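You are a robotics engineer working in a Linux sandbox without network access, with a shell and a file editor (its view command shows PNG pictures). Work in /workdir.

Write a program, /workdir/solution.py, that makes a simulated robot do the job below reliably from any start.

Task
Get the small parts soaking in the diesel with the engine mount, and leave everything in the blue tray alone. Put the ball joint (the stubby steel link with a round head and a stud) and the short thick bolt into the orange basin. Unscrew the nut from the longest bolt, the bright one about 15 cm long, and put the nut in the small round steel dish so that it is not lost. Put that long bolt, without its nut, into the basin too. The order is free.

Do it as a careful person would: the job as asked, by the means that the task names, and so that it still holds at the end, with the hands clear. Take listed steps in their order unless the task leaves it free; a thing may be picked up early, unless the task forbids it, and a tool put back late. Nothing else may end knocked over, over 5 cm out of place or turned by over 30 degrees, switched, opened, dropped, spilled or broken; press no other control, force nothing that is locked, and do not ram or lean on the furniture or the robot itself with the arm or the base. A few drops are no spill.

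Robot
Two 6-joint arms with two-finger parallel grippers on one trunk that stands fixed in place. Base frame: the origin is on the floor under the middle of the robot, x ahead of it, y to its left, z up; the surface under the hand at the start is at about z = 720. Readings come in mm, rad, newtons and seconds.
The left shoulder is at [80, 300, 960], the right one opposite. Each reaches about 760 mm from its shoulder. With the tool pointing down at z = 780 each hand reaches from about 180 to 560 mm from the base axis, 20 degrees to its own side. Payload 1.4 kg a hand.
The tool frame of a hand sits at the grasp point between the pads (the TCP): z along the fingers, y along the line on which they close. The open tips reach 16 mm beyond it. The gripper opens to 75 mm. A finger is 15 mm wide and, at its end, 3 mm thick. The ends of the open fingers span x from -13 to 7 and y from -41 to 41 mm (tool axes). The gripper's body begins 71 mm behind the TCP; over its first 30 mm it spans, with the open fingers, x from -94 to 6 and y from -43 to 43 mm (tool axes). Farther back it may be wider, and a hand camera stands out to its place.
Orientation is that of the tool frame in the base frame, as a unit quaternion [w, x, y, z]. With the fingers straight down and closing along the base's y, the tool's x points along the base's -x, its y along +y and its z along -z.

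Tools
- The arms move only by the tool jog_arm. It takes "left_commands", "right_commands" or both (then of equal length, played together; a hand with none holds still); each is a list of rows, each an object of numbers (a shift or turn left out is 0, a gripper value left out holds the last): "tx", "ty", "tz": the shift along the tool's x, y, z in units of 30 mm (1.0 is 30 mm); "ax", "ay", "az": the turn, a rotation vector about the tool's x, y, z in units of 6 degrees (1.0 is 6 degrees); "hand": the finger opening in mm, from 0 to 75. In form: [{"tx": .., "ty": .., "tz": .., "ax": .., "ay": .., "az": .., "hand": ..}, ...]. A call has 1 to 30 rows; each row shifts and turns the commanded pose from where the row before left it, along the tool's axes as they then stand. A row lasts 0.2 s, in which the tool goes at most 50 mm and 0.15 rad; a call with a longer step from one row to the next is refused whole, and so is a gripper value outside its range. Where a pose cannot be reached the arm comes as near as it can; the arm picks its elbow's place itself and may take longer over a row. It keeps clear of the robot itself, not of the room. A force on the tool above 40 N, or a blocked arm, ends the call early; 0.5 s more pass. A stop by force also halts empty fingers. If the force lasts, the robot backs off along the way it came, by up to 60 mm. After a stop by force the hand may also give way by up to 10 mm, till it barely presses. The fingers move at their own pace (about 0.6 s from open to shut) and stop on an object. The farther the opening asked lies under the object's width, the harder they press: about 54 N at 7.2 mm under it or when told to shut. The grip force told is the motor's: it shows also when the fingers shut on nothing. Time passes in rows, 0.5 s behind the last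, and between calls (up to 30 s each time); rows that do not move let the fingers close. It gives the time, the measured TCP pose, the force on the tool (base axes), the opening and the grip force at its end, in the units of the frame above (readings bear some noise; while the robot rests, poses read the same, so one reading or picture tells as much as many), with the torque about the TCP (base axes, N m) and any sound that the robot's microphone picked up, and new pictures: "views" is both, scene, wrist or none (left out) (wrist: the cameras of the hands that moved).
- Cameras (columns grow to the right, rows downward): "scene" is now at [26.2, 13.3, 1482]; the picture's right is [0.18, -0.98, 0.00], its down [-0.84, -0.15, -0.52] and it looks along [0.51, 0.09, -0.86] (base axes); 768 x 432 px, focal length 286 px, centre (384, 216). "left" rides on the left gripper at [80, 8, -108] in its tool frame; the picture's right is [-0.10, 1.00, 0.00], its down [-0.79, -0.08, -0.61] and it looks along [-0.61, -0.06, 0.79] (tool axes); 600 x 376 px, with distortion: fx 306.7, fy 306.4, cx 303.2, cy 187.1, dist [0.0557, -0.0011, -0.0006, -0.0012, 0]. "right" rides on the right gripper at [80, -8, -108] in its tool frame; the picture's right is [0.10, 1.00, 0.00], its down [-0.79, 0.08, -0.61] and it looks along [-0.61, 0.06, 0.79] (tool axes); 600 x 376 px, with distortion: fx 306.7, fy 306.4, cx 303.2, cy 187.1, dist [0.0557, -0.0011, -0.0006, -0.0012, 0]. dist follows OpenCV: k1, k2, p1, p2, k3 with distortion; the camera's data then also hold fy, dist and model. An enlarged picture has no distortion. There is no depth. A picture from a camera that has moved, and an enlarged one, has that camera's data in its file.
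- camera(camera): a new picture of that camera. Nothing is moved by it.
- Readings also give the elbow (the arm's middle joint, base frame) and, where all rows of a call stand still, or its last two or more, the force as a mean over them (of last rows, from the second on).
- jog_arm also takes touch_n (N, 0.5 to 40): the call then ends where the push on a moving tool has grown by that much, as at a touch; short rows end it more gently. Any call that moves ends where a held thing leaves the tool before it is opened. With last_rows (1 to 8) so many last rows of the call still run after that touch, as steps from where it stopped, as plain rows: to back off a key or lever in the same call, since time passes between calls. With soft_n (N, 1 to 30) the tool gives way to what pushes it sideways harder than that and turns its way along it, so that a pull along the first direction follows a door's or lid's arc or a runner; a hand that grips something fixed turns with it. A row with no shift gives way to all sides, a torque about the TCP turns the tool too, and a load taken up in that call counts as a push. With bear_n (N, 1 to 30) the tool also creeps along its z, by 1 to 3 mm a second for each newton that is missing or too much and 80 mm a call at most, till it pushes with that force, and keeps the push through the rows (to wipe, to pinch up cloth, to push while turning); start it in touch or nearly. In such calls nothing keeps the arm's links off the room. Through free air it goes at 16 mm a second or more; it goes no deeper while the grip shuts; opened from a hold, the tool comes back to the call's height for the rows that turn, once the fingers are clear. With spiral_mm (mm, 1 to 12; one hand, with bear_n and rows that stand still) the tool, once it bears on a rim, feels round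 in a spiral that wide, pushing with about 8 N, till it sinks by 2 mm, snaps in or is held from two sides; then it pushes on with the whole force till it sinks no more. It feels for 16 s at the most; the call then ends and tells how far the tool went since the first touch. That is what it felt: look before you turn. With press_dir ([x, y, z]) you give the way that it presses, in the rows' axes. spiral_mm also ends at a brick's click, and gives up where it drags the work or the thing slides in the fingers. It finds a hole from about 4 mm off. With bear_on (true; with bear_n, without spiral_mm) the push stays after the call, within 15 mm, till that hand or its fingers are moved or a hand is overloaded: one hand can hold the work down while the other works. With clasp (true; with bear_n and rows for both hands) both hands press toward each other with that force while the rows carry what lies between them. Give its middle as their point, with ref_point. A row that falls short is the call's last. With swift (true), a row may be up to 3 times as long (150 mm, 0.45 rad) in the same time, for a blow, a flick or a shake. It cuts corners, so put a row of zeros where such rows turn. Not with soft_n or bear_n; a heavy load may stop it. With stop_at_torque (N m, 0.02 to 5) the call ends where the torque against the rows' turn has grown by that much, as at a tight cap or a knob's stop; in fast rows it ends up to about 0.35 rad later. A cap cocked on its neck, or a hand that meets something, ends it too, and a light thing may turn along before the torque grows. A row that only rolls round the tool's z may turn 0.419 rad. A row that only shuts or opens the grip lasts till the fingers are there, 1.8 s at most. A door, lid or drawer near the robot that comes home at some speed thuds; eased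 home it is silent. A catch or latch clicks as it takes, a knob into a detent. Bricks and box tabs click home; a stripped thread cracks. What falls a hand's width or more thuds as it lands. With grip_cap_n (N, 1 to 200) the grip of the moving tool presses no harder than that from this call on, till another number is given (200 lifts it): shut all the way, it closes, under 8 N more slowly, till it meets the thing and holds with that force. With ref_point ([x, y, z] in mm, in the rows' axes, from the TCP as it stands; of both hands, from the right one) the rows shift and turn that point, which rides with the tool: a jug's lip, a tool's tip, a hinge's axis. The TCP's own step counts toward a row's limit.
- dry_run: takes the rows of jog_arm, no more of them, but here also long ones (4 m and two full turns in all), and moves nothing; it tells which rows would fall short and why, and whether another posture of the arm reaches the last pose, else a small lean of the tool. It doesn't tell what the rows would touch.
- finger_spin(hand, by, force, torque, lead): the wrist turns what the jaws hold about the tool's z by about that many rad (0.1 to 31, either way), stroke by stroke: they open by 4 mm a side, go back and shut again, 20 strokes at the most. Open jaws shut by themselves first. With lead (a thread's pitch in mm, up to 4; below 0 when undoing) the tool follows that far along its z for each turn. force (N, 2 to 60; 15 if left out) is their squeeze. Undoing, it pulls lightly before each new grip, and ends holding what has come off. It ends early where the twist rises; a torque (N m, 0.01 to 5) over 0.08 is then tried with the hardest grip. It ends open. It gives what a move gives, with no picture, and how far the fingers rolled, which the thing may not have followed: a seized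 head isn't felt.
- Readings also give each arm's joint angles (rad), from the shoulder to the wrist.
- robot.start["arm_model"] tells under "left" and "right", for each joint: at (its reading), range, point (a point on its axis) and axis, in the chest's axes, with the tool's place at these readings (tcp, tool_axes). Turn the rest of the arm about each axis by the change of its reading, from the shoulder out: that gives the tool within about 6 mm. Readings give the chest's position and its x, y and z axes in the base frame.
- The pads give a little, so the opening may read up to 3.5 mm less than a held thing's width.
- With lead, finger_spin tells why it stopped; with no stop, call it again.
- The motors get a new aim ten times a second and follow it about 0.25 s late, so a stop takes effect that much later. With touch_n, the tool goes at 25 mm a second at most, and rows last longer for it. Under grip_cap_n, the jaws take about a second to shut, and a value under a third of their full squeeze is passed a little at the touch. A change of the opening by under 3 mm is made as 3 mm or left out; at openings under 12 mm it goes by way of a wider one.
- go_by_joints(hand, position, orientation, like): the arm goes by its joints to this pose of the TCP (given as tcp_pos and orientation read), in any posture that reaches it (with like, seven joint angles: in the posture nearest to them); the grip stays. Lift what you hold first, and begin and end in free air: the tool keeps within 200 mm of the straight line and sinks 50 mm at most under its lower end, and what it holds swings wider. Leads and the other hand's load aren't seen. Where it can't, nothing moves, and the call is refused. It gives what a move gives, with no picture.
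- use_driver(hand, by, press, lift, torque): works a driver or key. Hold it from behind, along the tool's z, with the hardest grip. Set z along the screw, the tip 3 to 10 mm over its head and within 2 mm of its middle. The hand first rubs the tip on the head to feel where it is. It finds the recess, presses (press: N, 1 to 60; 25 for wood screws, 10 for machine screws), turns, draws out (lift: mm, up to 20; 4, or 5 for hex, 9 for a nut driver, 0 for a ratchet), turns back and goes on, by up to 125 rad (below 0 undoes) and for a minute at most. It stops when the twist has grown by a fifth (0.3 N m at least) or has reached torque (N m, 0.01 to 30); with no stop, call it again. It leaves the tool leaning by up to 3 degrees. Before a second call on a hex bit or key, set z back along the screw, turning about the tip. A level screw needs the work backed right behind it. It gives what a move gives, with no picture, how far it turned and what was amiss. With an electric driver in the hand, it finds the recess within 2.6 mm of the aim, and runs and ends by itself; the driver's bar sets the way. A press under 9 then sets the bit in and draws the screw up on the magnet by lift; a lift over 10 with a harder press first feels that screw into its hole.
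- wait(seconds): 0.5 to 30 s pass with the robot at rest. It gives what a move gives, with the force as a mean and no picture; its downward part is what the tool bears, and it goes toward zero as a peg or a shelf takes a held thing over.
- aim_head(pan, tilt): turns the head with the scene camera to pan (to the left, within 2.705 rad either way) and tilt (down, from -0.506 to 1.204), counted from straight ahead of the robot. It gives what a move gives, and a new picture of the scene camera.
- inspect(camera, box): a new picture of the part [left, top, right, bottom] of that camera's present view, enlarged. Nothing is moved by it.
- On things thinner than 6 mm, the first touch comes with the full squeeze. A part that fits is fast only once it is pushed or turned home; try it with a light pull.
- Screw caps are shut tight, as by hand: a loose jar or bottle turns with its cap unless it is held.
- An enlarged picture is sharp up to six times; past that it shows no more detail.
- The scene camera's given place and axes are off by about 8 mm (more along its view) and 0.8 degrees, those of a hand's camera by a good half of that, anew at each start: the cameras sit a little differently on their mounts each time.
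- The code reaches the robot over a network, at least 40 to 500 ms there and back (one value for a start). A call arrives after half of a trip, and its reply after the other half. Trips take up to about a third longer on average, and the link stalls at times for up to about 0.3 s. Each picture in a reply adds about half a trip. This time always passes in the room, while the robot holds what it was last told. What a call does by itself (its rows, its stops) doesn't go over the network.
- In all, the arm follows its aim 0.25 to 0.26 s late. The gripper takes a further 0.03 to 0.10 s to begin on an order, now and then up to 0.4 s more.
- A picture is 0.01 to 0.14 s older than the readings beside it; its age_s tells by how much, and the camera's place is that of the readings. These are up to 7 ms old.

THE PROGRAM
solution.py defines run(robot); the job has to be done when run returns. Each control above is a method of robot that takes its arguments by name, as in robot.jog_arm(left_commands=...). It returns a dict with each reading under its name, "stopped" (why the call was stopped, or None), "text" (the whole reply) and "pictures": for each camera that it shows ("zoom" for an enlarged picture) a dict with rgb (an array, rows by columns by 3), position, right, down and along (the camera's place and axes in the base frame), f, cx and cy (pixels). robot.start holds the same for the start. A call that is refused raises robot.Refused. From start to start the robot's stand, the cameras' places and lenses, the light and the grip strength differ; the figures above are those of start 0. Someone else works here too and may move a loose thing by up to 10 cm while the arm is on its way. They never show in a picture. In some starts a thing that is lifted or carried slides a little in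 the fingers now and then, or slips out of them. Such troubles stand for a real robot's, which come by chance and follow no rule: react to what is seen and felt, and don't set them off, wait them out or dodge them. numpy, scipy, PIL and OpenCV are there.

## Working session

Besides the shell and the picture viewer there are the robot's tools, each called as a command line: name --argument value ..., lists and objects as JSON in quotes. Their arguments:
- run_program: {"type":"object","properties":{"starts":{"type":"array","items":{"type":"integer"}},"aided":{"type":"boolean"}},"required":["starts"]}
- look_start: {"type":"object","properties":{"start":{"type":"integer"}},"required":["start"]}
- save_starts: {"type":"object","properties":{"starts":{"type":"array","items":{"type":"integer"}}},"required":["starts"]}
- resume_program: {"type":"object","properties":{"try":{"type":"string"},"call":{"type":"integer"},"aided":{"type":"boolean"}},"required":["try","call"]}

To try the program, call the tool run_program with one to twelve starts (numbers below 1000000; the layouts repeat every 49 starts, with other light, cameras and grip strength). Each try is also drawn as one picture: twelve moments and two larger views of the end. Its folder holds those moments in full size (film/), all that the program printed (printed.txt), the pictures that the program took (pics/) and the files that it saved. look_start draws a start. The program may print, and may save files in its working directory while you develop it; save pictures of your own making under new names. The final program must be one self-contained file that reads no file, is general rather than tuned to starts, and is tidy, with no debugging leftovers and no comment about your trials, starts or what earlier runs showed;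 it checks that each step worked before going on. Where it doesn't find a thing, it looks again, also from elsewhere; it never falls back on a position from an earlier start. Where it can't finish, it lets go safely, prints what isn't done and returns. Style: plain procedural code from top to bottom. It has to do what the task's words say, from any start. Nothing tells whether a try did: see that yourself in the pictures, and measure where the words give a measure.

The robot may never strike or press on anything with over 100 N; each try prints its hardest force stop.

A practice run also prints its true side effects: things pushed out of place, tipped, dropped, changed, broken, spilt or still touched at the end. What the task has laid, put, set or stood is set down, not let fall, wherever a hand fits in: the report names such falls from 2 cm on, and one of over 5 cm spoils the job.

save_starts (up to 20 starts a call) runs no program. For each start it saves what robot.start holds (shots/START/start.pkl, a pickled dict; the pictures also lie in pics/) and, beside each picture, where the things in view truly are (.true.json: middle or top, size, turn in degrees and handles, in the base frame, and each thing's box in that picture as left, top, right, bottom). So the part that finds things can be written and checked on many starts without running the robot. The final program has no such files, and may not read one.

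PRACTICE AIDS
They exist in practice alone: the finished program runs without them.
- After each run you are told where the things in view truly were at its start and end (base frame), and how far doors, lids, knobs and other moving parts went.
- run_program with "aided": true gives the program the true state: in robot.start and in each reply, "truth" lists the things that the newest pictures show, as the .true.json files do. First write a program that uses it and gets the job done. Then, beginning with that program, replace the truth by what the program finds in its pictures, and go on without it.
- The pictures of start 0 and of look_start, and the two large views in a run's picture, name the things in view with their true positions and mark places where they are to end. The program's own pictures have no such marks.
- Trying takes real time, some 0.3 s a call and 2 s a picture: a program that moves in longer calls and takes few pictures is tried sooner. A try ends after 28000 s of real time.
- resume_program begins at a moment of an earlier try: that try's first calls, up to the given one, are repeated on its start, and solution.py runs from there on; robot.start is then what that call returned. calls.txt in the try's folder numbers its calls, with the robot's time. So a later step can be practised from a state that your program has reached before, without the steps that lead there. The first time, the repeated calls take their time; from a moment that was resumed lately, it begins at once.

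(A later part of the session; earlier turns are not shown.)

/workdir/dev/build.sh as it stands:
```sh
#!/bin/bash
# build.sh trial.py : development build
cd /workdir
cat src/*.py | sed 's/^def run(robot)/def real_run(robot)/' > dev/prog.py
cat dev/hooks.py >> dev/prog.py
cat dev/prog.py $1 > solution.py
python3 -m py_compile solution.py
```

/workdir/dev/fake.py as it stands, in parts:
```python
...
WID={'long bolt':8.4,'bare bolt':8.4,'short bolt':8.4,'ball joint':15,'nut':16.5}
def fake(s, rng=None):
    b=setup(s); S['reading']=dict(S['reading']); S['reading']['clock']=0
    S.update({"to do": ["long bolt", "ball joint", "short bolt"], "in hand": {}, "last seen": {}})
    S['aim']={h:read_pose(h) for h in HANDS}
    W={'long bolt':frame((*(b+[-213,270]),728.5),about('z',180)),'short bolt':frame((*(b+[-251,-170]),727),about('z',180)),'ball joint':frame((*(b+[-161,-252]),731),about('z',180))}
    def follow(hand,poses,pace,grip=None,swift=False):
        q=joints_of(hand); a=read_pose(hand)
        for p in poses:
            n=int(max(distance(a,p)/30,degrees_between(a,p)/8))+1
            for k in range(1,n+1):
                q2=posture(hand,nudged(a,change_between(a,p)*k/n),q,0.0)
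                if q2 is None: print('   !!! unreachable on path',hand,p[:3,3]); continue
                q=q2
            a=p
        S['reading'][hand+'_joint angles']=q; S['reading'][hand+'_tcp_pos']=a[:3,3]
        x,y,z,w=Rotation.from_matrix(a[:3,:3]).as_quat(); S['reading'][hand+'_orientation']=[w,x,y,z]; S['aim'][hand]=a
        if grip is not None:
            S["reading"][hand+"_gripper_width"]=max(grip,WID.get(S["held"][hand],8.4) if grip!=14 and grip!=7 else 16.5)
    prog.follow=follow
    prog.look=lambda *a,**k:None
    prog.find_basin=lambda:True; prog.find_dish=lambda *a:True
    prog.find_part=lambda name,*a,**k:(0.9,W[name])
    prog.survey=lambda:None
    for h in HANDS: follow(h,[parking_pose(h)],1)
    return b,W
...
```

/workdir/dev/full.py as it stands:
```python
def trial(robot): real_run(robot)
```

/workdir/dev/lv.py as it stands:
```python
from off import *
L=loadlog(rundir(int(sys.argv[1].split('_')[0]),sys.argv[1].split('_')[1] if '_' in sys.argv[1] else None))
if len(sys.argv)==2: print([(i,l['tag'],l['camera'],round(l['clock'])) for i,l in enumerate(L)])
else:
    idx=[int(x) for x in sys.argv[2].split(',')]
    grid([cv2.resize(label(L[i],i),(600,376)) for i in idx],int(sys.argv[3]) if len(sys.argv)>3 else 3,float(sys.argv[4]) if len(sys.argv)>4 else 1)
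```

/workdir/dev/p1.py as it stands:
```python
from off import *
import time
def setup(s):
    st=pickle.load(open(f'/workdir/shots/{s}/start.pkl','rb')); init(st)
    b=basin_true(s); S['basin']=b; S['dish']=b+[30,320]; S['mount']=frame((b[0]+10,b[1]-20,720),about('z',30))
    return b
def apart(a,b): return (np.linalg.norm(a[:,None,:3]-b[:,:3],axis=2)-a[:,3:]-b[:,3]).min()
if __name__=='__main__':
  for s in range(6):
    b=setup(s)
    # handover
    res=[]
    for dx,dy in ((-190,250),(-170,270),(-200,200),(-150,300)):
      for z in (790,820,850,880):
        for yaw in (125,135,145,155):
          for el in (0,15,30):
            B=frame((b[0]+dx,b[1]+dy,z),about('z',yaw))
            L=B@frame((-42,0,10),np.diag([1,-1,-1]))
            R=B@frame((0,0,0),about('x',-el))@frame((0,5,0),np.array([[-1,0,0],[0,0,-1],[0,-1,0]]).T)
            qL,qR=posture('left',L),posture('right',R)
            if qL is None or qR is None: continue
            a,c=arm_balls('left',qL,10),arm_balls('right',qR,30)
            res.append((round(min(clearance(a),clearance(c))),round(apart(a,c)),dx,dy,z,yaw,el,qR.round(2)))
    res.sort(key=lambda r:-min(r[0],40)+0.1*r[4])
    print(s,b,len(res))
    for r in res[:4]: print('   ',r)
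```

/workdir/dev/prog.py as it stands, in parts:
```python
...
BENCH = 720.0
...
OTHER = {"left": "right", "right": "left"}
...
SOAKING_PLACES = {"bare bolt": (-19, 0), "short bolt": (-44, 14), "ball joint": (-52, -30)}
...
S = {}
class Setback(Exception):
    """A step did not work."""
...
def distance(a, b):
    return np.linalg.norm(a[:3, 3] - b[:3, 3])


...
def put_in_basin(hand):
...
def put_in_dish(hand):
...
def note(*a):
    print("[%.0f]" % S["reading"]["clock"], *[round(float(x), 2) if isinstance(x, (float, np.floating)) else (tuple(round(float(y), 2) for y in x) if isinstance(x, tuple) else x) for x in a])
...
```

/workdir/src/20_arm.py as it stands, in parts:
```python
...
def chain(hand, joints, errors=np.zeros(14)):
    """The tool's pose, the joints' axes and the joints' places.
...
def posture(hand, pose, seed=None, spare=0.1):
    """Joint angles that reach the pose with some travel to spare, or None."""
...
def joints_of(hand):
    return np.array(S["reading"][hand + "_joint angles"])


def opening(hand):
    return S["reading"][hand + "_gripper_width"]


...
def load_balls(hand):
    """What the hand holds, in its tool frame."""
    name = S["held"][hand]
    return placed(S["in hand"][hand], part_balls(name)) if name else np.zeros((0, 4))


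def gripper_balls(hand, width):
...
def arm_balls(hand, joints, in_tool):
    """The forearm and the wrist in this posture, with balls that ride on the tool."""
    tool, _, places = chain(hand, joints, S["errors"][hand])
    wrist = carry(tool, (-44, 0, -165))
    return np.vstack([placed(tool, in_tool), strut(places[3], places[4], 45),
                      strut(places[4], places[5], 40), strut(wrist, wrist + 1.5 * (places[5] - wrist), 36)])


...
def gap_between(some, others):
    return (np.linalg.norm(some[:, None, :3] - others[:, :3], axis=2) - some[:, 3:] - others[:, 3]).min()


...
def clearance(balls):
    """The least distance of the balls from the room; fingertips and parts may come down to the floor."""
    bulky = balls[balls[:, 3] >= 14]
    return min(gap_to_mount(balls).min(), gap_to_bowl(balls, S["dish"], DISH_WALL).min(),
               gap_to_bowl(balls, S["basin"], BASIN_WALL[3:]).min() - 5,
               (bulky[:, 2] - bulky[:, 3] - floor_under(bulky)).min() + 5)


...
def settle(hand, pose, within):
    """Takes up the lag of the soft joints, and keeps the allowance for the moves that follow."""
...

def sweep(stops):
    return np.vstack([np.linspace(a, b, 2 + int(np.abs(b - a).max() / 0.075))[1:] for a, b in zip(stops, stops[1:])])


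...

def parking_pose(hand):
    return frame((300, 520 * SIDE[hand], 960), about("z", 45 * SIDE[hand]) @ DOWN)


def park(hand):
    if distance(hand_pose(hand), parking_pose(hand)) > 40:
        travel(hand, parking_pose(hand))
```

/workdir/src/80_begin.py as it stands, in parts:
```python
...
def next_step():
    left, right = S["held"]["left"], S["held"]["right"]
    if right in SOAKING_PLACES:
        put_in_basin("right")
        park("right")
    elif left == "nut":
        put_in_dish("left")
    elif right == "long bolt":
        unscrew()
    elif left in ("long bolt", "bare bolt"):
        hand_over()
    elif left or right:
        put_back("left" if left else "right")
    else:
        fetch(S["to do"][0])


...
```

```bash
cd /workdir; python3 - <<'E'
s=open('src/20_arm.py').read()
a=s.index('def sweep'); b=s.index('def parking_pose')
s=s[:a]+'''def sweep(start, end):
    return np.linspace(start, end, 2 + int(np.abs(end - start).max() / 0.07))[1:]


def detours(hand, joints):
    """Postures around this one, swung aside, raised or drawn in, with the tool's pitch kept as far as it can be."""
    low, high = S["model"][hand]["range"].T + np.outer([1, -1], 0.03 * (np.arange(7) != 2))
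    return [np.clip(joints + [swing, shoulder, 0, elbow, -shoulder - elbow, 0, 0], low, high)
            for swing, shoulder, elbow in product((0, 0.15, -0.15), (0, -0.12, -0.25, -0.45), (0, 0.2, -0.12, -0.25, -0.45))]


def plan_way(hand, start, end, margin):
    """The shortest way, as postures, that keeps the arm and its load clear by the margin (by less near its ends), or None."""
    in_tool, other_tool = (np.vstack([gripper_balls(h, opening(h)), load_balls(h)]) for h in (hand, OTHER[hand]))
    other_arm = arm_balls(OTHER[hand], joints_of(OTHER[hand]), other_tool)

    def room(joints):
        balls = arm_balls(hand, joints, in_tool)
        return min(clearance(balls), gap_between(balls, other_arm), (balls[:, 2] - balls[:, 3]).min() - BENCH + 15)

    def clear(way):
        for joints in [*way[2::5], *way]:
            tool = chain(hand, joints)[0]
            if room(joints) < min(margin, *[gap - 5 + margin / 150 * distance(at, tool) for gap, at in ends]):
                return False
        return True

    ends = [(room(joints), chain(hand, joints)[0]) for joints in (start, end)]
    if clear(sweep(start, end)):
        return sweep(start, end)
    outs, ins = ([(via, chain(hand, via)[0]) for via in detours(hand, joints) if clear(sweep(joints, via))]
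                 for joints in (start, end))
    lengths = [(distance(ends[0][1], a) + 0.5 * distance(a, b) + distance(b, ends[1][1]), first, second)
               for (first, a), (second, b) in product(outs, ins)]
    for _, first, second in sorted(lengths, key=lambda entry: entry[0]):
        if clear(sweep(first, second)):
            return np.vstack([sweep(start, first), sweep(first, second), sweep(second, end)])
    return None


def travel(hand, pose, within=None):
    """Swings the arm to the pose, well clear of everything."""
    end = posture(hand, pose, spare=0.03)
    if end is None:
        raise Setback("the %s hand cannot reach a pose that it needs" % hand)
    for margin in (45, 35, 25):
        way = plan_way(hand, joints_of(hand), end, margin)
        if way is not None:
            break
    else:
        raise Setback("there is no clear way for the %s hand" % hand)
    if margin < 45 or len(way) > 40: note("travel", hand, margin, len(way), "top", max(chain(hand, joints)[0][2, 3] for joints in way))
    follow(hand, [chain(hand, joints)[0] for joints in way], 45)
    if within:
        settle(hand, pose, within)


'''+s[b:]
open('src/20_arm.py','w').write(s)
s=open('src/80_begin.py').read()
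s=s.replace('''    if right in SOAKING_PLACES:
        put_in_basin("right")
        park("right")
    elif left == "nut":
        put_in_dish("left")
''','''    if left == "nut":
        put_in_dish("left")
    elif right in SOAKING_PLACES:
        park("left")
        put_in_basin("right")
''')
open('src/80_begin.py','w').write(s)
E
dev/build.sh dev/full.py; cd dev; sed -i 's/^    b=setup(s); S\[.reading.\]=dict/    S.clear(); b=setup(s); S["reading"]=dict/' fake.py
python3 - <<'E'
s=open('fake.py').read()
s=s.replace("    prog.follow=follow\n","""    prog.follow=follow
    def pw(hand,a,b_,m):
        t=time.time(); w=PW(hand,a,b_,m); import sys
        print('   way',hand,sys._getframe(2).f_code.co_name,m,None if w is None else (len(w),round(max(chain(hand,q)[0][2,3] for q in w))),round(time.time()-t,1)); return w
    prog.plan_way=pw
""").replace("def fake(","PW=prog.plan_way\ndef fake(")
open('fake.py','w').write(s)
E
python3 fake.py 0 1 2 3 4 5 | grep -v "^gripped\|^at rel\|^feel\|^0 \|^travel\|^passed\|^off"
```

```text
----- 0 [ 590. -100.]
grasp left long bolt 20.2 [ 0.21  0.   -0.98]
   way left take 45 (16, 949) 0.0
handover 35 [396.24 220.1  830.  ] [0.71 0.71 0.  ] [ 0.15 -0.15 -0.98]
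   way left hand_over 45 (15, 839) 0.0
   way right hand_over 45 (48, 1037) 3.5
unscrew at 32 [392. 190. 865.] [-0.12  0.12  0.98] 75
   way left park 45 (15, 960) 0.0
   way right unscrew 45 (20, 855) 0.1
   way left unscrew 45 (25, 993) 0.1
release left nut gap 18 middle [620.   220.   733.83] axis [-0.43  0.75 -0.5 ] z [ 0.25 -0.43 -0.87] away [-0.25  0.43  0.87]
   way left put_in_dish 45 (34, 1035) 1.2
   way left park 45 (15, 960) 0.0
release right bare bolt gap 14.38 middle [ 571.42 -136.5   740.78] axis [-0.5   0.87 -0.03] z [ 0.31  0.14 -0.94] away [-0.31 -0.14  0.94]
   way right put_in_basin 45 (35, 1006) 1.6
   way right park 45 (31, 960) 1.0
grasp right ball joint 20.2 [ 0.21  0.   -0.98]
   way right take 45 (13, 946) 0.0
release right ball joint gap 14.5 middle [ 564.77 -174.98  743.66] axis [ 0.48 -0.84  0.26] z [ 0.03 -0.05 -1.  ] away [-0.03  0.05  1.  ]
   way right put_in_basin 45 (37, 946) 1.2
   way right park 45 (32, 960) 0.9
grasp right short bolt 18.4 [ 0.41  0.   -0.91]
   way right take 45 (21, 960) 1.1
release right short bolt gap 18 middle [ 554.89 -129.88  740.24] axis [-0.25  0.93  0.26] z [ 0.35 -0.08 -0.93] away [-0.35  0.08  0.93]
   way right put_in_basin 45 (38, 996) 2.2
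24.289881467819214
----- 1 [640.   0.]
grasp left long bolt 20.2 [ 0.21  0.   -0.98]
   way left take 45 (12, 946) 0.0
handover 35 [446.24 320.1  855.  ] [0.71 0.71 0.  ] [ 0.15 -0.15 -0.98]
   way left hand_over 45 (15, 864) 0.0
   way right hand_over 45 (39, 1057) 4.2
unscrew at 32 [442. 290. 865.] [-0.12  0.12  0.98] 45
   way left park 45 (15, 960) 1.0
   way right unscrew 45 (24, 880) 1.1
   way left unscrew 45 (23, 993) 0.1
release left nut gap 18 middle [670.   320.   733.83] axis [-0.87  0.   -0.5 ] z [ 0.5  -0.   -0.87] away [-0.5   0.    0.87]
   way left put_in_dish 45 (27, 1035) 0.9
   way left park 45 (11, 960) 0.0
release right bare bolt gap 14.8 middle [621.42 -36.5  742.3 ] axis [-0.41  0.91 -0.03] z [ 0.47  0.18 -0.87] away [-0.47 -0.18  0.87]
   way right put_in_basin 45 (30, 1007) 1.7
   way right park 45 (27, 960) 1.2
grasp right ball joint 20.2 [ 0.21  0.   -0.98]
   way right take 45 (13, 947) 0.0
release right ball joint gap 15.23 middle [619.97 -71.98 751.76] axis [-0.48  0.84 -0.26] z [ 0.51 -0.21 -0.83] away [-0.51  0.21  0.83]
   way right put_in_basin 45 (32, 943) 1.9
   way right park 45 (26, 960) 1.5
grasp right short bolt 18.4 [ 0.41  0.   -0.91]
   way right take 45 (21, 960) 1.1
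release right short bolt gap 18 middle [604.89 -29.88 740.24] axis [-0.25  0.93  0.26] z [ 0.35 -0.08 -0.93] away [-0.35  0.08  0.93]
   way right put_in_basin 45 (35, 929) 1.6
28.157346963882446
----- 2 [590. -50.]
grasp left long bolt 20.2 [ 0.21  0.   -0.98]
   way left take 45 (14, 947) 0.0
handover 35 [396.24 270.1  830.  ] [0.71 0.71 0.  ] [ 0.15 -0.15 -0.98]
   way left hand_over 45 (15, 839) 0.0
   way right hand_over 45 (44, 1028) 3.2
unscrew at 32 [392. 240. 865.] [-0.12  0.12  0.98] 60
   way left park 45 (13, 960) 0.0
   way right unscrew 45 (20, 855) 0.0
   way left unscrew 45 (24, 993) 0.1
release left nut gap 18 middle [620.   270.   733.83] axis [-0.43  0.75 -0.5 ] z [ 0.25 -0.43 -0.87] away [-0.25  0.43  0.87]
   way left put_in_dish 45 (37, 1035) 1.2
   way left park 45 (17, 960) 0.0
release right bare bolt gap 14.4 middle [571.42 -86.5  740.77] axis [-0.5   0.87 -0.03] z [ 0.31  0.14 -0.94] away [-0.31 -0.14  0.94]
   way right put_in_basin 45 (33, 1026) 1.8
   way right park 45 (29, 960) 1.0
grasp right ball joint 20.2 [ 0.21  0.   -0.98]
   way right take 45 (13, 946) 0.0
release right ball joint gap 18 middle [ 560.5  -113.59  743.66] axis [ 0.68 -0.68  0.26] z [ 0.04 -0.04 -1.  ] away [-0.04  0.04  1.  ]
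   way right put_in_basin 45 (39, 934) 1.1
   way right park 45 (34, 960) 0.9
grasp right short bolt 18.4 [ 0.41  0.   -0.91]
   way right take 45 (20, 960) 1.1
release right short bolt gap 18 middle [554.89 -79.88 740.24] axis [-0.25  0.93  0.26] z [ 0.35 -0.08 -0.93] away [-0.35  0.08  0.93]
   way right put_in_basin 45 (39, 955) 2.0
23.98039412498474
----- 3 [690. -50.]
grasp left long bolt 20.2 [ 0.21  0.   -0.98]
   way left take 45 (14, 949) 0.0
handover 35 [496.24 270.1  830.  ] [0.71 0.71 0.  ] [ 0.33  0.03 -0.94]
   way left hand_over 45 (14, 839) 0.0
   way right hand_over 45 None 4.3
   way right hand_over 35 None 5.7
   way right hand_over 25 (45, 1085) 2.5
unscrew at 32 [492. 240. 865.] [-0.24  0.24  0.94] 60
   way left park 45 (17, 960) 1.1
   way right unscrew 45 (18, 856) 0.0
   way left unscrew 45 (26, 987) 0.1
release left nut gap 8.38 middle [720.   270.   740.72] axis [-0.61 -0.61 -0.5 ] z [ 0.66 -0.05 -0.75] away [-0.66  0.05  0.75]
   way left put_in_dish 45 (18, 1028) 1.1
   way left park 45 (18, 960) 1.1
release right bare bolt gap 14.93 middle [671.42 -86.5  742.28] axis [-0.41  0.91 -0.03] z [ 0.47  0.18 -0.87] away [-0.47 -0.18  0.87]
   way right put_in_basin 45 (32, 1002) 1.5
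   way right park 45 (29, 960) 1.2
grasp right ball joint 20.2 [ 0.21  0.   -0.98]
   way right take 45 (11, 945) 0.0
release right ball joint gap 18 middle [ 669.97 -121.98  755.81] axis [-0.25  0.93 -0.26] z [ 0.58 -0.28 -0.76] away [-0.31  0.15  0.94]
   way right put_in_basin 45 (35, 961) 1.6
   way right park 45 (28, 960) 1.0
grasp right short bolt 18.4 [ 0.41  0.   -0.91]
   way right take 45 (17, 948) 0.0
release right short bolt gap 18 middle [654.89 -79.88 740.24] axis [-0.68  0.68  0.26] z [ 0.46  0.19 -0.87] away [-0.46 -0.19  0.87]
   way right put_in_basin 45 (29, 969) 1.7
38.370529890060425
----- 4 [ 640. -100.]
grasp left long bolt 20.2 [ 0.21  0.   -0.98]
   way left take 45 (16, 950) 0.0
handover 35 [446.24 220.1  830.  ] [0.71 0.71 0.  ] [ 0.15 -0.15 -0.98]
   way left hand_over 45 (15, 839) 0.0
   way right hand_over 45 (49, 1150) 4.6
unscrew at 32 [442. 190. 865.] [-0.12  0.12  0.98] 75
   way left park 45 (16, 960) 1.2
   way right unscrew 45 (20, 855) 0.0
   way left unscrew 45 (29, 993) 1.3
release left nut gap 18 middle [655.13 221.95 733.83] axis [-0.75  0.43 -0.5 ] z [ 0.43 -0.25 -0.87] away [-0.43  0.25  0.87]
   way left put_in_dish 45 (27, 1005) 1.2
   way left park 45 (12, 960) 0.0
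release right bare bolt gap 14.41 middle [ 621.42 -136.5   740.81] axis [ 0.5  -0.87 -0.03] z [ 0.28  0.2  -0.94] away [-0.28 -0.2   0.94]
   way right put_in_basin 45 (35, 1076) 3.1
   way right park 45 (23, 960) 0.9
grasp right ball joint 20.2 [ 0.21  0.   -0.98]
   way right take 45 (12, 945) 0.0
release right ball joint gap 13.22 middle [ 619.97 -171.98  746.17] axis [-0.48  0.84 -0.26] z [ 0.37 -0.3  -0.88] away [-0.37  0.3   0.88]
   way right put_in_basin 45 (34, 942) 1.4
   way right park 45 (25, 960) 1.1
grasp right short bolt 18.4 [ 0.41  0.   -0.91]
   way right take 45 (18, 948) 0.0
release right short bolt gap 18 middle [ 604.89 -129.88  740.24] axis [-0.25  0.93  0.26] z [ 0.35 -0.08 -0.93] away [-0.35  0.08  0.93]
   way right put_in_basin 45 (37, 941) 2.2
29.451180934906006
----- 5 [640. -50.]
grasp left long bolt 20.2 [ 0.21  0.   -0.98]
   way left take 45 (14, 948) 0.0
handover 35 [446.24 270.1  830.  ] [0.71 0.71 0.  ] [ 0.15 -0.15 -0.98]
   way left hand_over 45 (15, 839) 0.0
   way right hand_over 45 (46, 1115) 3.3
unscrew at 32 [442. 240. 865.] [-0.12  0.12  0.98] 60
   way left park 45 (16, 960) 1.1
   way right unscrew 45 (20, 855) 0.0
   way left unscrew 45 (24, 993) 0.1
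release left nut gap 18 middle [670.   270.   733.83] axis [-0.87  0.   -0.5 ] z [ 0.5  -0.   -0.87] away [-0.5   0.    0.87]
   way left put_in_dish 45 (25, 1005) 0.9
   way left park 45 (12, 960) 0.0
release right bare bolt gap 14.39 middle [621.42 -86.5  740.77] axis [-0.5   0.87 -0.03] z [ 0.31  0.14 -0.94] away [-0.31 -0.14  0.94]
   way right put_in_basin 45 (35, 1013) 2.0
   way right park 45 (30, 960) 1.1
grasp right ball joint 20.2 [ 0.21  0.   -0.98]
   way right take 45 (12, 945) 0.0
release right ball joint gap 15.09 middle [ 614.77 -124.98  746.74] axis [ 0.48 -0.84  0.26] z [ 0.17  0.04 -0.98] away [-0.17 -0.04  0.98]
   way right put_in_basin 45 (38, 963) 1.3
   way right park 45 (32, 960) 1.1
grasp right short bolt 18.4 [ 0.41  0.   -0.91]
   way right take 45 (18, 948) 0.0
release right short bolt gap 18 middle [604.89 -79.88 740.24] axis [-0.25  0.93  0.26] z [ 0.35 -0.08 -0.93] away [-0.35  0.08  0.93]
   way right put_in_basin 45 (36, 946) 2.1
25.06893491744995
```

```bash
cd /workdir; dev/build.sh dev/full.py
```

```text
(no output)
```

run_program --starts '[0,1,3,4]' --aided true

```text
start 0: the program ran to its end; ended at 150 s after 76 calls; force stops 0; side effects: none; picture: runs/019_start0/film.png
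truly, at the start (base frame, mm): ball joint middle [406.0, -353.0, 730.0], turned -90.0 degrees; wash basin middle [590.0, -100.0, 789.0], turned -90.0 degrees; thick short bolt middle [339.0, -270.0, 727.0], turned -90.0 degrees; longest bolt middle [377.0, 170.0, 728.0], turned -90.0 degrees; ball stud middle [429.0, -384.0, 732.0], turned to -0.0 degrees (shut 0.0, open 22.0); wash rag middle [549.0, -191.0, 733.0], its own corners [[520.0, -219.0, 750.0], [582.0, -220.0, 740.0], [579.0, -161.0, 724.0], [518.0, -160.0, 729.0]], 96% lying open; steel parts dish middle [620.0, 220.0, 741.0], turned -90.0 degrees; emery paper middle [528.0, -73.0, 734.0], its own corners [[520.0, -102.0, 724.0], [559.0, -70.0, 724.0], [533.0, -43.0, 724.0], [495.0, -76.0, 730.0]], 83% lying open; engine mount middle [637.0, -97.0, 793.0], turned 120.0 degrees; stud nut middle [630.0, -60.0, 832.0], turned 120.0 degrees; mount bracket middle [600.0, 596.0, 745.0], turned -90.0 degrees
truly, at the end (base frame, mm): ball joint middle [406.0, -353.0, 730.0], turned -90.0 degrees; wash basin middle [590.0, -100.0, 789.0], turned -90.0 degrees; thick short bolt middle [339.0, -270.0, 727.0], turned -90.0 degrees; longest bolt middle [453.0, 242.0, 728.0], turned -118.0 degrees; bolt nut middle [410.0, 265.0, 728.0], turned -118.0 degrees; steel parts dish middle [620.0, 220.0, 741.0], turned -90.0 degrees; ball stud middle [429.0, -384.0, 732.0], turned to -0.0 degrees (shut 0.0, open 22.0); emery paper middle [528.0, -73.0, 734.0], its own corners [[520.0, -102.0, 724.0], [559.0, -70.0, 724.0], [533.0, -43.0, 724.0], [495.0, -76.0, 730.0]], 83% lying open; mount bracket middle [600.0, 596.0, 745.0], turned -90.0 degrees; engine mount middle [637.0, -97.0, 793.0], turned 120.0 degrees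; big nut middle [869.0, 221.0, 729.0], turned -70.0 degrees; thin short bolt middle [878.0, 205.0, 729.0], turned 105.0 degrees; small nut middle [876.0, 187.0, 727.0], turned -30.0 degrees; big nut middle [895.0, 227.0, 729.0], turned -90.0 degrees; small nut middle [892.0, 176.0, 727.0], turned -50.0 degrees; flat washer middle [903.0, 193.0, 725.0], turned -90.0 degrees
truly, parts that move: ball stud turns from 0 (shut) to 22 (open) degrees: -0 at the start, -0 to -0 on the way, -0 at the end
[6] basin [ 582 -107] 0.84 0.41
[6] mount 0.92 [  5. -19.] 30.0
[6] dish scene [608 205] 0.58
[97] basin [ 589 -100] 0.85 0.63
[97] mount 0.96 [  9. -15.] 30.0
[97] dish scene [619 220] 0.69
[97] checkpoint cal calls 55
[97] long bolt score 0.89 at [377.  171.  728.5] yaw 180.0 roll 0 next 0.83
[97] grasp left long bolt 20.2 [ 0.21  0.   -0.98]
[136] long bolt score 0.71 at [380.  170.  728.5] yaw 180.0 roll 0 next 0
[144] gripped long bolt 8.4 [-1.21 -0.2  -0.34]
[145] checkpoint s72 calls 72
[145] handover 35 [396.24 221.1  830.  ] [0.71 0.71 0.  ] [ 0.15 -0.15 -0.98]
   STOPPED jog_arm stopped in row 11 (left hand): the held thing left the tool; the commanded pose is now the measured one
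the left hand was stopped: stopped in row 11 (left hand): the held thing left the tool; the commanded pose is now the measured one
not done ['long bolt', 'ball joint', 'short bolt']
real 232 cpu 48

start 1: the program ran to its end; ended at 745 s after 358 calls; force stops 0; side effects: none; picture: runs/019_start1/film.png
truly, at the start (base frame, mm): ball joint middle [456.0, -253.0, 730.0], turned -90.0 degrees; wash basin middle [640.0, 0.0, 789.0], turned -90.0 degrees; thick short bolt middle [389.0, -170.0, 727.0], turned -90.0 degrees; longest bolt middle [427.0, 270.0, 728.0], turned -90.0 degrees; bolt nut middle [378.0, 270.0, 728.0], turned -90.0 degrees; ball stud middle [479.0, -284.0, 732.0], turned to -0.0 degrees (shut 0.0, open 22.0); steel parts dish middle [670.0, 320.0, 741.0], turned -90.0 degrees; wash rag middle [599.0, -91.0, 733.0], its own corners [[570.0, -119.0, 750.0], [632.0, -120.0, 740.0], [629.0, -61.0, 724.0], [568.0, -60.0, 729.0]], 96% lying open; emery paper middle [578.0, 27.0, 734.0], its own corners [[570.0, -2.0, 724.0], [609.0, 30.0, 724.0], [583.0, 57.0, 724.0], [545.0, 24.0, 730.0]], 83% lying open; engine mount middle [687.0, 3.0, 793.0], turned 120.0 degrees
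truly, at the end (base frame, mm): ball joint middle [637.0, -57.0, 740.0], turned 176.0 degrees; wash basin middle [640.0, 0.0, 789.0], turned -90.0 degrees; thick short bolt middle [598.0, -25.0, 731.0], turned -142.0 degrees; longest bolt middle [624.0, -28.0, 731.0], turned -133.0 degrees; mount bracket middle [650.0, 696.0, 745.0], turned -90.0 degrees
truly, parts that move: ball stud turns from 0 (shut) to 22 (open) degrees: -0 at the start, -0.1 to -0 on the way, -0.1 at the end
 79 8.9 [78.91 -0.81 -0.34]
[235] feel 74 8.4 [71.96  0.16  0.14]
[239] feel 69 8.9 [69.94  0.03 -0.  ]
[243] feel 64 18.2 [63.11 -0.13 -0.11]
[248] 0 [-0.16  0.12  0.85] [ 0.43 -2.75 -0.37] 18.6 8.4 [-10.     0.65   3.83]
[294] 6 [-0.27 -0.16 -0.07] [ 1.58  0.56 -0.1 ] 18.4 8.4 [-10.     1.68   5.56]
[339] 12 [-0.6   0.13 -1.68] [ 1.84 -0.61 -0.13] 17.5 8.4 [-10.     2.27   5.21]
[386] 18 [-0.37  0.51 -0.98] [ 1.22  0.57 -0.08] 16.5 8.4 [-10.     1.66   5.26]
[431] 24 [ 1.1 -1.2  0.2] [1.53 0.93 0.42] 16.5 8.4 [-10.     1.45   4.75]
[479] 30 [-0.64  0.57 -0.31] [ 1.67  0.59 -0.06] 16.5 8.4 [-10.     1.18   4.69]
[528] 36 [ 1.06  0.11 -0.09] [ 1.    0.66 -0.25] 16.5 8.4 [-10.     1.5    4.28]
[545] 38 [ 1.6   1.48 -0.85] [ 9.84  0.74 -2.05] 16.5 8.4 [-10.     1.75   3.98]
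[546] off after 39
[548] checkpoint s261 calls 261
[548] release left nut gap 18 middle [654.01 319.51 733.83] axis [-0.87  0.   -0.5 ] z [ 0.5  -0.   -0.87] away [-0.5   0.    0.87]
[558] dish left [672 318] 0.5
[566] at release [ -1.07  -0.33 -14.09]
[570] checkpoint s272 calls 272
[573] basin [640  -1] 0.8 0.6
[573] release right bare bolt gap 16.38 middle [621.42 -34.5  743.87] axis [ 0.59 -0.81  0.03] z [ 0.42  0.27 -0.87] away [-0.42 -0.27  0.87]
[589] basin [640  -1] 0.63 0.48
[596] at release [ 1.55  0.16 -0.04]
[601] checkpoint s290 calls 290
[607] ball joint score 0.59 at [ 476. -253.  731.] yaw 183.33 roll 0 next 0.53
[607] grasp right ball joint 20.2 [ 0.21  0.01 -0.98]
[634] ball joint score 0.55 at [ 473. -251.  731.] yaw 190.0 roll 0 next 0
[644] gripped ball joint 15.0 [-3.33 -1.07 -9.79]
[645] checkpoint s309 calls 309
[645] basin [640  -1] 0.78 0.64
[645] release right ball joint gap 16.96 middle [619.97 -69.98 754.99] axis [-0.25  0.93 -0.26] z [ 0.58 -0.28 -0.76] away [-0.31  0.15  0.94]
[663] basin [640  -1] 0.58 0.6
[668] at release [-2.35 -1.06 -3.04]
[673] checkpoint s323 calls 323
[680] short bolt score 0.88 at [ 389. -170.  727.] yaw 176.67 roll 0 next 0.49
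[680] grasp right short bolt 18.4 [ 0.41 -0.02 -0.91]
[701] short bolt score 0.81 at [ 387. -171.  727.] yaw 180.0 roll 0 next 0
[707] gripped short bolt 7.8 [-0.61  0.58 -0.53]
[709] checkpoint s342 calls 342
[709] basin [640   0] 0.77 0.57
[709] release right short bolt gap 18 middle [604.89 -27.88 740.24] axis [-0.48  0.84  0.26] z [ 0.49  0.07 -0.87] away [-0.49 -0.07  0.87]
[724] basin [640  -1] 0.6 0.55
[732] at release [ -0.22  -1.65 -13.99]
[737] checkpoint s357 calls 357
not done []
real 1313 cpu 109

start 3: the program ran to its end; ended at 655 s after 301 calls; force stops 0; side effects: long bolt is still touched; long bolt/cap is still touched; picture: runs/019_start3/film.png
truly, at the start (base frame, mm): ball joint middle [506.0, -303.0, 730.0], turned -90.0 degrees; wash basin middle [690.0, -50.0, 789.0], turned -90.0 degrees; thick short bolt middle [439.0, -220.0, 727.0], turned -90.0 degrees; longest bolt middle [477.0, 220.0, 728.0], turned -90.0 degrees; bolt nut middle [428.0, 220.0, 728.0], turned -90.0 degrees; ball stud middle [529.0, -334.0, 732.0], turned to -0.0 degrees (shut 0.0, open 22.0); wash rag middle [649.0, -141.0, 733.0], its own corners [[620.0, -169.0, 750.0], [682.0, -170.0, 740.0], [679.0, -111.0, 724.0], [618.0, -110.0, 729.0]], 96% lying open; steel parts dish middle [720.0, 270.0, 741.0], turned -90.0 degrees; emery paper middle [628.0, -23.0, 734.0], its own corners [[620.0, -52.0, 724.0], [659.0, -20.0, 724.0], [633.0, 7.0, 724.0], [595.0, -26.0, 730.0]], 83% lying open; engine mount middle [737.0, -47.0, 793.0], turned 120.0 degrees
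truly, at the end (base frame, mm): ball joint middle [506.0, -303.0, 730.0], turned -90.0 degrees; wash basin middle [690.0, -50.0, 789.0], turned -90.0 degrees; thick short bolt middle [439.0, -220.0, 727.0], turned -90.0 degrees; longest bolt middle [494.0, 242.0, 868.0], turned -149.0 degrees; bolt nut middle [458.0, 270.0, 987.0], turned 17.0 degrees; steel parts dish middle [720.0, 270.0, 741.0], turned -90.0 degrees; emery paper middle [628.0, -23.0, 734.0], its own corners [[620.0, -52.0, 724.0], [659.0, -20.0, 724.0], [633.0, 7.0, 724.0], [595.0, -26.0, 730.0]], 83% lying open; engine mount middle [737.0, -47.0, 793.0], turned 120.0 degrees; wash rag middle [649.0, -141.0, 733.0], its own corners [[620.0, -169.0, 750.0], [682.0, -170.0, 740.0], [679.0, -111.0, 724.0], [618.0, -110.0, 729.0]], 96% lying open
truly, parts that move: ball stud turns from 0 (shut) to 22 (open) degrees: -0 at the start, -0 to -0 on the way, -0 at the end
[7] basin [668 -38] 0.74 0.35
[7] mount 0.91 [  4. -15.] 30.0
[7] dish scene [691 280] 0.64
[120] basin [690 -51] 0.75 0.62
[120] mount 0.97 [ 10. -17.] 30.0
[120] dish scene [719 269] 0.66
[120] checkpoint cal calls 54
[120] long bolt score 0.87 at [478.  220.  728.5] yaw 180.0 roll 0 next 0.81
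[120] grasp left long bolt 20.2 [ 0.21  0.   -0.98]
[155] long bolt score 0.69 at [482.  219.  728.5] yaw 180.0 roll 0 next 0
[165] gripped long bolt 8.4 [ 3.07 -0.24 -0.6 ]
[167] checkpoint s71 calls 71
[167] handover 35 [497.24 270.1  830.  ] [0.71 0.71 0.  ] [ 0.33  0.03 -0.94]
[178] travel right 25 44 top 1081.89
[207] passed 8.4 [ 0.65 -0.29 -3.03]
[209] checkpoint s90 calls 90
[209] unscrew at 32 [493. 240. 865.] [-0.24  0.24  0.94] 60
[239] feel 94 6.7 [93.16  0.15 -0.04]
[243] feel 89 7.6 [88.23  0.24  0.14]
[246] feel 84 7.0 [83.7  -0.31 -0.56]
[254] feel 79 8.7 [76.97  1.74 -2.39]
[257] feel 74 8.4 [73.99  0.52 -0.34]
[263] feel 69 8.7 [68.64  0.71 -0.06]
[267] feel 64 8.4 [64.25  0.11 -0.08]
[272] feel 59 17.6 [56.95 -0.14 -0.31]
[279] 0 [-2.55 -0.25 -0.41] [ 1.33  0.22 -1.62] 16.5 8.4 [-10.     2.15   2.76]
[291] 1 [ 1.39  0.93 -3.73] [10.94  4.86  3.16] 14.6 8.4 [-10.     3.25   2.55]
[304] feel 94 7.3 [91.85  0.84 -0.91]
[309] feel 89 6.4 [87.53  0.2  -0.28]
[312] feel 84 7.0 [83.6  -0.24  0.35]
[315] feel 79 6.2 [78.42 -0.18 -1.07]
[318] feel 74 6.2 [73.95  0.24  0.67]
[322] feel 69 6.4 [69.36 -0.66  1.56]
[325] feel 64 7.0 [64.06 -1.63  2.74]
[328] feel 59 15.7 [58.99 -1.86  3.54]
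[366] 6 [ 0.    0.51 -1.84] [1.64 2.85 0.94] 16.5 8.4 [-10.     5.03   6.08]
[418] 12 [-0.25 -0.7   1.28] [ 2.03  0.04 -0.18] 16.8 8.4 [-10.     4.41   2.98]
[468] 18 [ 0.83 -0.   -1.18] [1.84 1.2  0.26] 16.5 8.4 [-10.     4.76   2.58]
[517] 24 [ 1.18 -0.05  0.54] [ 1.94  0.01 -0.03] 16.8 8.4 [-10.     4.47   1.28]
[567] 30 [ 1.01  0.88 -0.43] [ 1.69  0.52 -0.31] 16.5 8.4 [-10.     4.58   0.65]
[618] 36 [-1.01  0.54  0.99] [ 2.54 -0.69 -0.28] 16.5 8.4 [-10.     4.17  -0.09]
[645] 39 [-0.81 -0.29 -1.02] [11.96  2.16 -1.06] 16.5 8.4 [-10.     4.46  -0.2 ]
[647] off after 40
[648] checkpoint s298 calls 298
the left hand has no way to set the nut down
not done ['bare bolt', 'nut', 'ball joint', 'short bolt']
real 1094 cpu 56

start 4: the program ran to its end; ended at 788 s after 347 calls; force stops 0; side effects: none; picture: runs/019_start4/film.png
truly, at the start (base frame, mm): ball joint middle [456.0, -353.0, 730.0], turned -90.0 degrees; wash basin middle [640.0, -100.0, 789.0], turned -90.0 degrees; thick short bolt middle [389.0, -270.0, 727.0], turned -90.0 degrees; longest bolt middle [427.0, 170.0, 728.0], turned -90.0 degrees; ball stud middle [479.0, -384.0, 732.0], turned to -0.0 degrees (shut 0.0, open 22.0); bolt nut middle [378.0, 170.0, 728.0], turned -90.0 degrees; wash rag middle [599.0, -191.0, 733.0], its own corners [[570.0, -219.0, 750.0], [632.0, -220.0, 740.0], [629.0, -161.0, 724.0], [568.0, -160.0, 729.0]], 96% lying open; steel parts dish middle [670.0, 220.0, 741.0], turned -90.0 degrees; emery paper middle [578.0, -73.0, 734.0], its own corners [[570.0, -102.0, 724.0], [609.0, -70.0, 724.0], [583.0, -43.0, 724.0], [545.0, -76.0, 730.0]], 83% lying open; engine mount middle [687.0, -97.0, 793.0], turned 120.0 degrees; stud nut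 middle [680.0, -60.0, 832.0], turned 120.0 degrees; mount bracket middle [650.0, 596.0, 745.0], turned -90.0 degrees
truly, at the end (base frame, mm): ball joint middle [627.0, -156.0, 741.0], turned -151.0 degrees; wash basin middle [640.0, -100.0, 789.0], turned -90.0 degrees; thick short bolt middle [597.0, -127.0, 732.0], turned -175.0 degrees; longest bolt middle [623.0, -129.0, 733.0], turned -145.0 degrees; mount bracket middle [650.0, 596.0, 745.0], turned -90.0 degrees
truly, parts that move: ball stud turns from 0 (shut) to 22 (open) degrees: -0 at the start, -0.1 to -0 on the way, -0 at the end
 8.6 [68.51  0.14  0.11]
[238] feel 64 8.4 [63.81 -0.35  0.05]
[241] feel 59 17.5 [58.47 -0.08  0.38]
[246] 0 [-0.6  -0.05  0.33] [1.07 0.15 0.27] 16.6 8.4 [-10.     0.86   3.77]
[300] 6 [0.52 0.1  0.23] [ 1.26 -1.37 -0.64] 16.6 8.4 [-10.     2.76   5.24]
[355] 12 [-2.86  0.16 -0.71] [2.27 1.04 0.69] 16.6 8.4 [-10.     2.74   5.37]
[404] 18 [-0.3  -0.89 -0.65] [1.5  1.31 0.48] 16.6 8.4 [-10.    2.6   4.9]
[453] 24 [0.81 0.52 0.39] [ 2.07 -0.05  0.2 ] 16.6 8.4 [-10.     2.06   4.45]
[504] 30 [0.47 0.   0.32] [ 1.67 -0.25  0.05] 16.6 8.4 [-10.     1.18   4.48]
[557] 36 [-0.11  0.26  0.04] [ 1.39  0.2  -0.09] 16.6 8.4 [-10.     0.86   4.47]
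[575] 38 [-2.83  0.23 -0.09] [11.37  1.84 -1.7 ] 16.6 8.4 [-10.     0.93   4.69]
[577] off after 39
[578] checkpoint s254 calls 254
[578] release left nut gap 18 middle [654.13 220.98 733.83] axis [-0.75  0.43 -0.5 ] z [ 0.43 -0.25 -0.87] away [-0.43  0.25  0.87]
[591] dish left [670 216] 0.53
[600] at release [ -2.34  -1.16 -12.38]
[605] checkpoint s265 calls 265
[608] basin [ 640 -101] 0.72 0.55
[608] release right bare bolt gap 15.47 middle [ 621.42 -134.5   740.45] axis [ 0.5  -0.87 -0.03] z [ 0.28  0.2  -0.94] away [-0.28 -0.2   0.94]
[608] travel right 45 41 top 1037.19
[624] basin [ 640 -101] 0.68 0.52
[634] at release [-1.2   1.74 -5.77]
[638] checkpoint s281 calls 281
[645] ball joint score 0.6 at [ 476. -352.  731.] yaw 183.33 roll 0 next 0.53
[645] grasp right ball joint 20.2 [ 0.21  0.01 -0.98]
[673] ball joint score 0.56 at [ 473. -350.  731.] yaw 190.0 roll 0 next 0
[683] gripped ball joint 17.3 [ 2.18 -0.93 -0.18]
[684] checkpoint s299 calls 299
[684] basin [ 640 -101] 0.76 0.63
[684] release right ball joint gap 16.41 middle [ 619.97 -169.98  750.48] axis [-0.48  0.84 -0.26] z [ 0.51 -0.21 -0.83] away [-0.51  0.21  0.83]
[702] basin [ 640 -101] 0.53 0.59
[711] at release [ 1.08 -0.77 -1.51]
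[715] checkpoint s314 calls 314
[722] short bolt score 0.84 at [ 389. -270.  727.] yaw 176.67 roll 0 next 0.51
[722] grasp right short bolt 18.4 [ 0.41 -0.02 -0.91]
[740] short bolt score 0.76 at [ 387. -269.  727.] yaw 180.0 roll 0 next 0
[746] gripped short bolt 7.7 [-1.89  1.2  -0.97]
[748] checkpoint s330 calls 330
[748] basin [ 640 -101] 0.75 0.61
[748] release right short bolt gap 18 middle [ 599.7  -130.88  734.92] axis [ 0.  1. -0.] z [ 0.31 -0.41 -0.86] away [-0.06  0.08  0.99]
[764] basin [ 640 -101] 0.39 0.49
[774] at release [ -1.43  -0.24 -10.77]
[778] checkpoint s345 calls 345
not done []
real 1389 cpu 105
```

View /workdir/runs/019_start1/film.png

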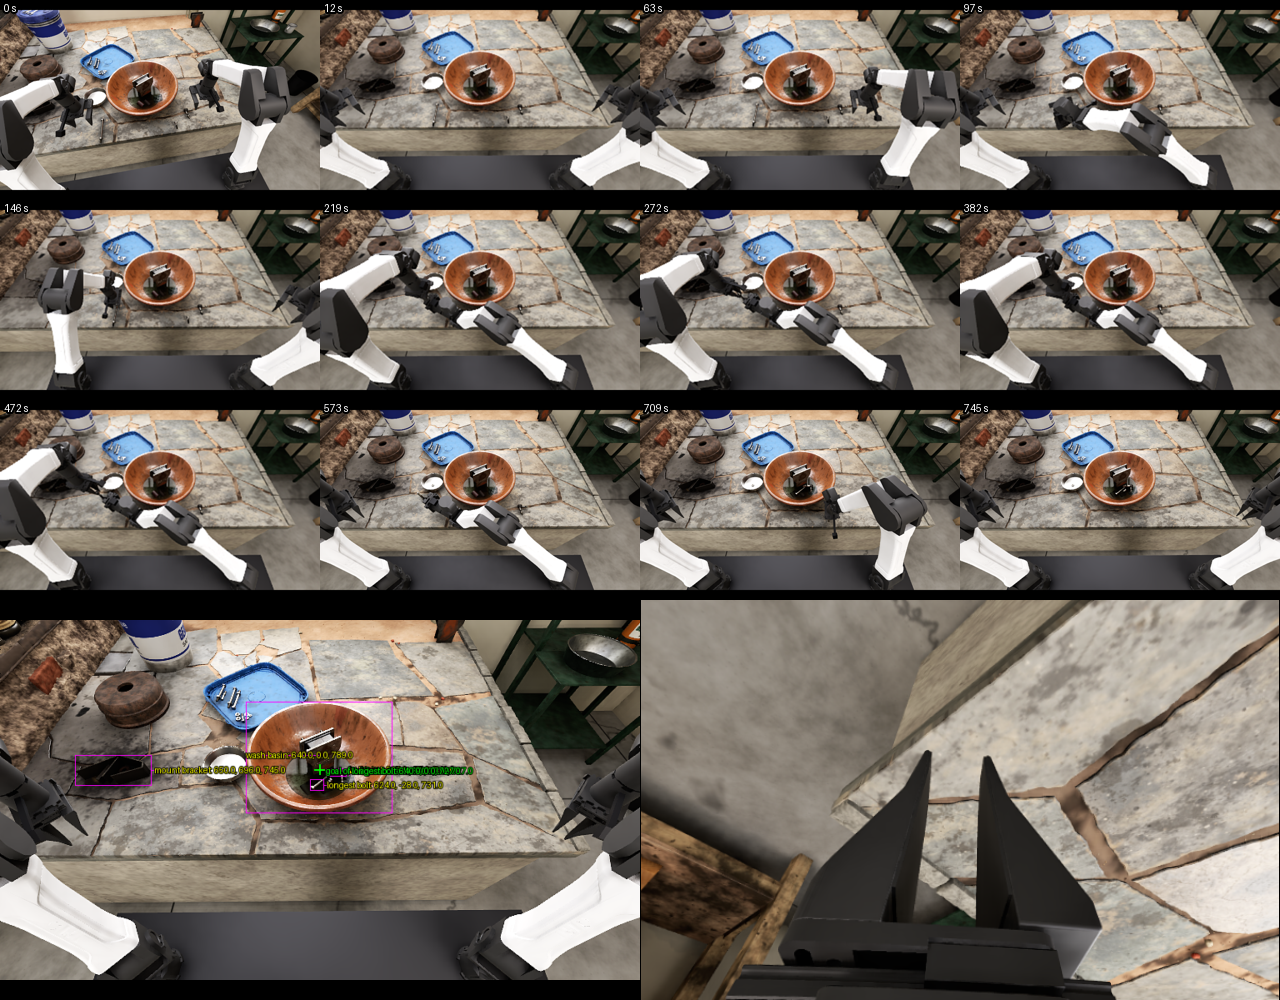

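```bash
cd /workdir; python3 dev/lv.py 19_1 | tail -42; tail -12 runs/019_start0/calls.txt | cut -c1-250
```

```text
[(0, 'find_basin', 'scene', 6), (1, 'find_basin', 'scene', 6), (2, 'find_dish', 'scene', 6), (3, 'survey', 'scene', 6), (4, 'survey', 'scene', 6), (5, 'survey', 'scene', 6), (6, 'survey', 'scene', 6), (7, 'survey', 'scene', 6), (8, 'survey', 'scene', 6), (9, 'fingertip_shift', 'left', 15), (10, 'calibrate', 'left', 15), (11, 'fingertip_shift', 'left', 21), (12, 'calibrate', 'left', 21), (13, 'fingertip_shift', 'left', 31), (14, 'calibrate', 'left', 31), (15, 'calibrate', 'left', 36), (16, 'calibrate', 'left', 40), (17, 'calibrate', 'left', 49), (18, 'fingertip_shift', 'right', 63), (19, 'calibrate', 'right', 63), (20, 'fingertip_shift', 'right', 69), (21, 'calibrate', 'right', 69), (22, 'fingertip_shift', 'right', 78), (23, 'calibrate', 'right', 78), (24, 'calibrate', 'right', 84), (25, 'calibrate', 'right', 88), (26, 'calibrate', 'right', 97), (27, 'find_basin', 'scene', 107), (28, 'find_basin', 'scene', 107), (29, 'find_dish', 'scene', 107), (30, 'survey', 'scene', 107), (31, 'survey', 'scene', 107), (32, 'survey', 'scene', 107), (33, 'survey', 'scene', 107), (34, 'survey', 'scene', 107), (35, 'survey', 'scene', 107), (36, 'take', 'left', 142), (37, 'hand_over', 'right', 181), (38, 'hand_over', 'scene', 181), (39, 'unscrew', 'left', 210), (40, 'unscrew', 'scene', 210), (41, 'unscrew', 'left', 244), (42, 'unscrew', 'left', 548), (43, 'find_dish', 'left', 558), (44, 'find_basin', 'scene', 573), (45, 'find_basin', 'scene', 573), (46, 'find_basin', 'scene', 589), (47, 'find_basin', 'scene', 589), (48, 'survey', 'scene', 607), (49, 'survey', 'scene', 607), (50, 'survey', 'scene', 607), (51, 'survey', 'scene', 607), (52, 'survey', 'scene', 607), (53, 'survey',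 'scene', 607), (54, 'take', 'right', 634), (55, 'find_basin', 'scene', 645), (56, 'find_basin', 'scene', 645), (57, 'find_basin', 'scene', 663), (58, 'find_basin', 'scene', 663), (59, 'survey', 'scene', 680), (60, 'survey', 'scene', 680), (61, 'survey', 'scene', 680), (62, 'survey', 'scene', 680), (63, 'survey', 'scene', 680), (64, 'survey', 'scene', 680), (65, 'take', 'right', 701), (66, 'find_basin', 'scene', 709), (67, 'find_basin', 'scene', 709), (68, 'find_basin', 'scene', 724), (69, 'find_basin', 'scene', 724)]
65 135.8 s camera
66 138.4 s jog_arm
67 139.4 s jog_arm
68 140.3 s jog_arm
69 141.3 s jog_arm
70 142.7 s jog_arm
71 143.9 s jog_arm
72 145.3 s jog_arm
73 149.1 s jog_arm
74 149.2 s camera
75 149.3 s camera
76 149.4 s camera
```

```bash
cd /workdir; python3 dev/lv.py 19_1 37,38,39,40,41,42,43,54,67 3 0.85 >/dev/null
```

```text
(no output)
```

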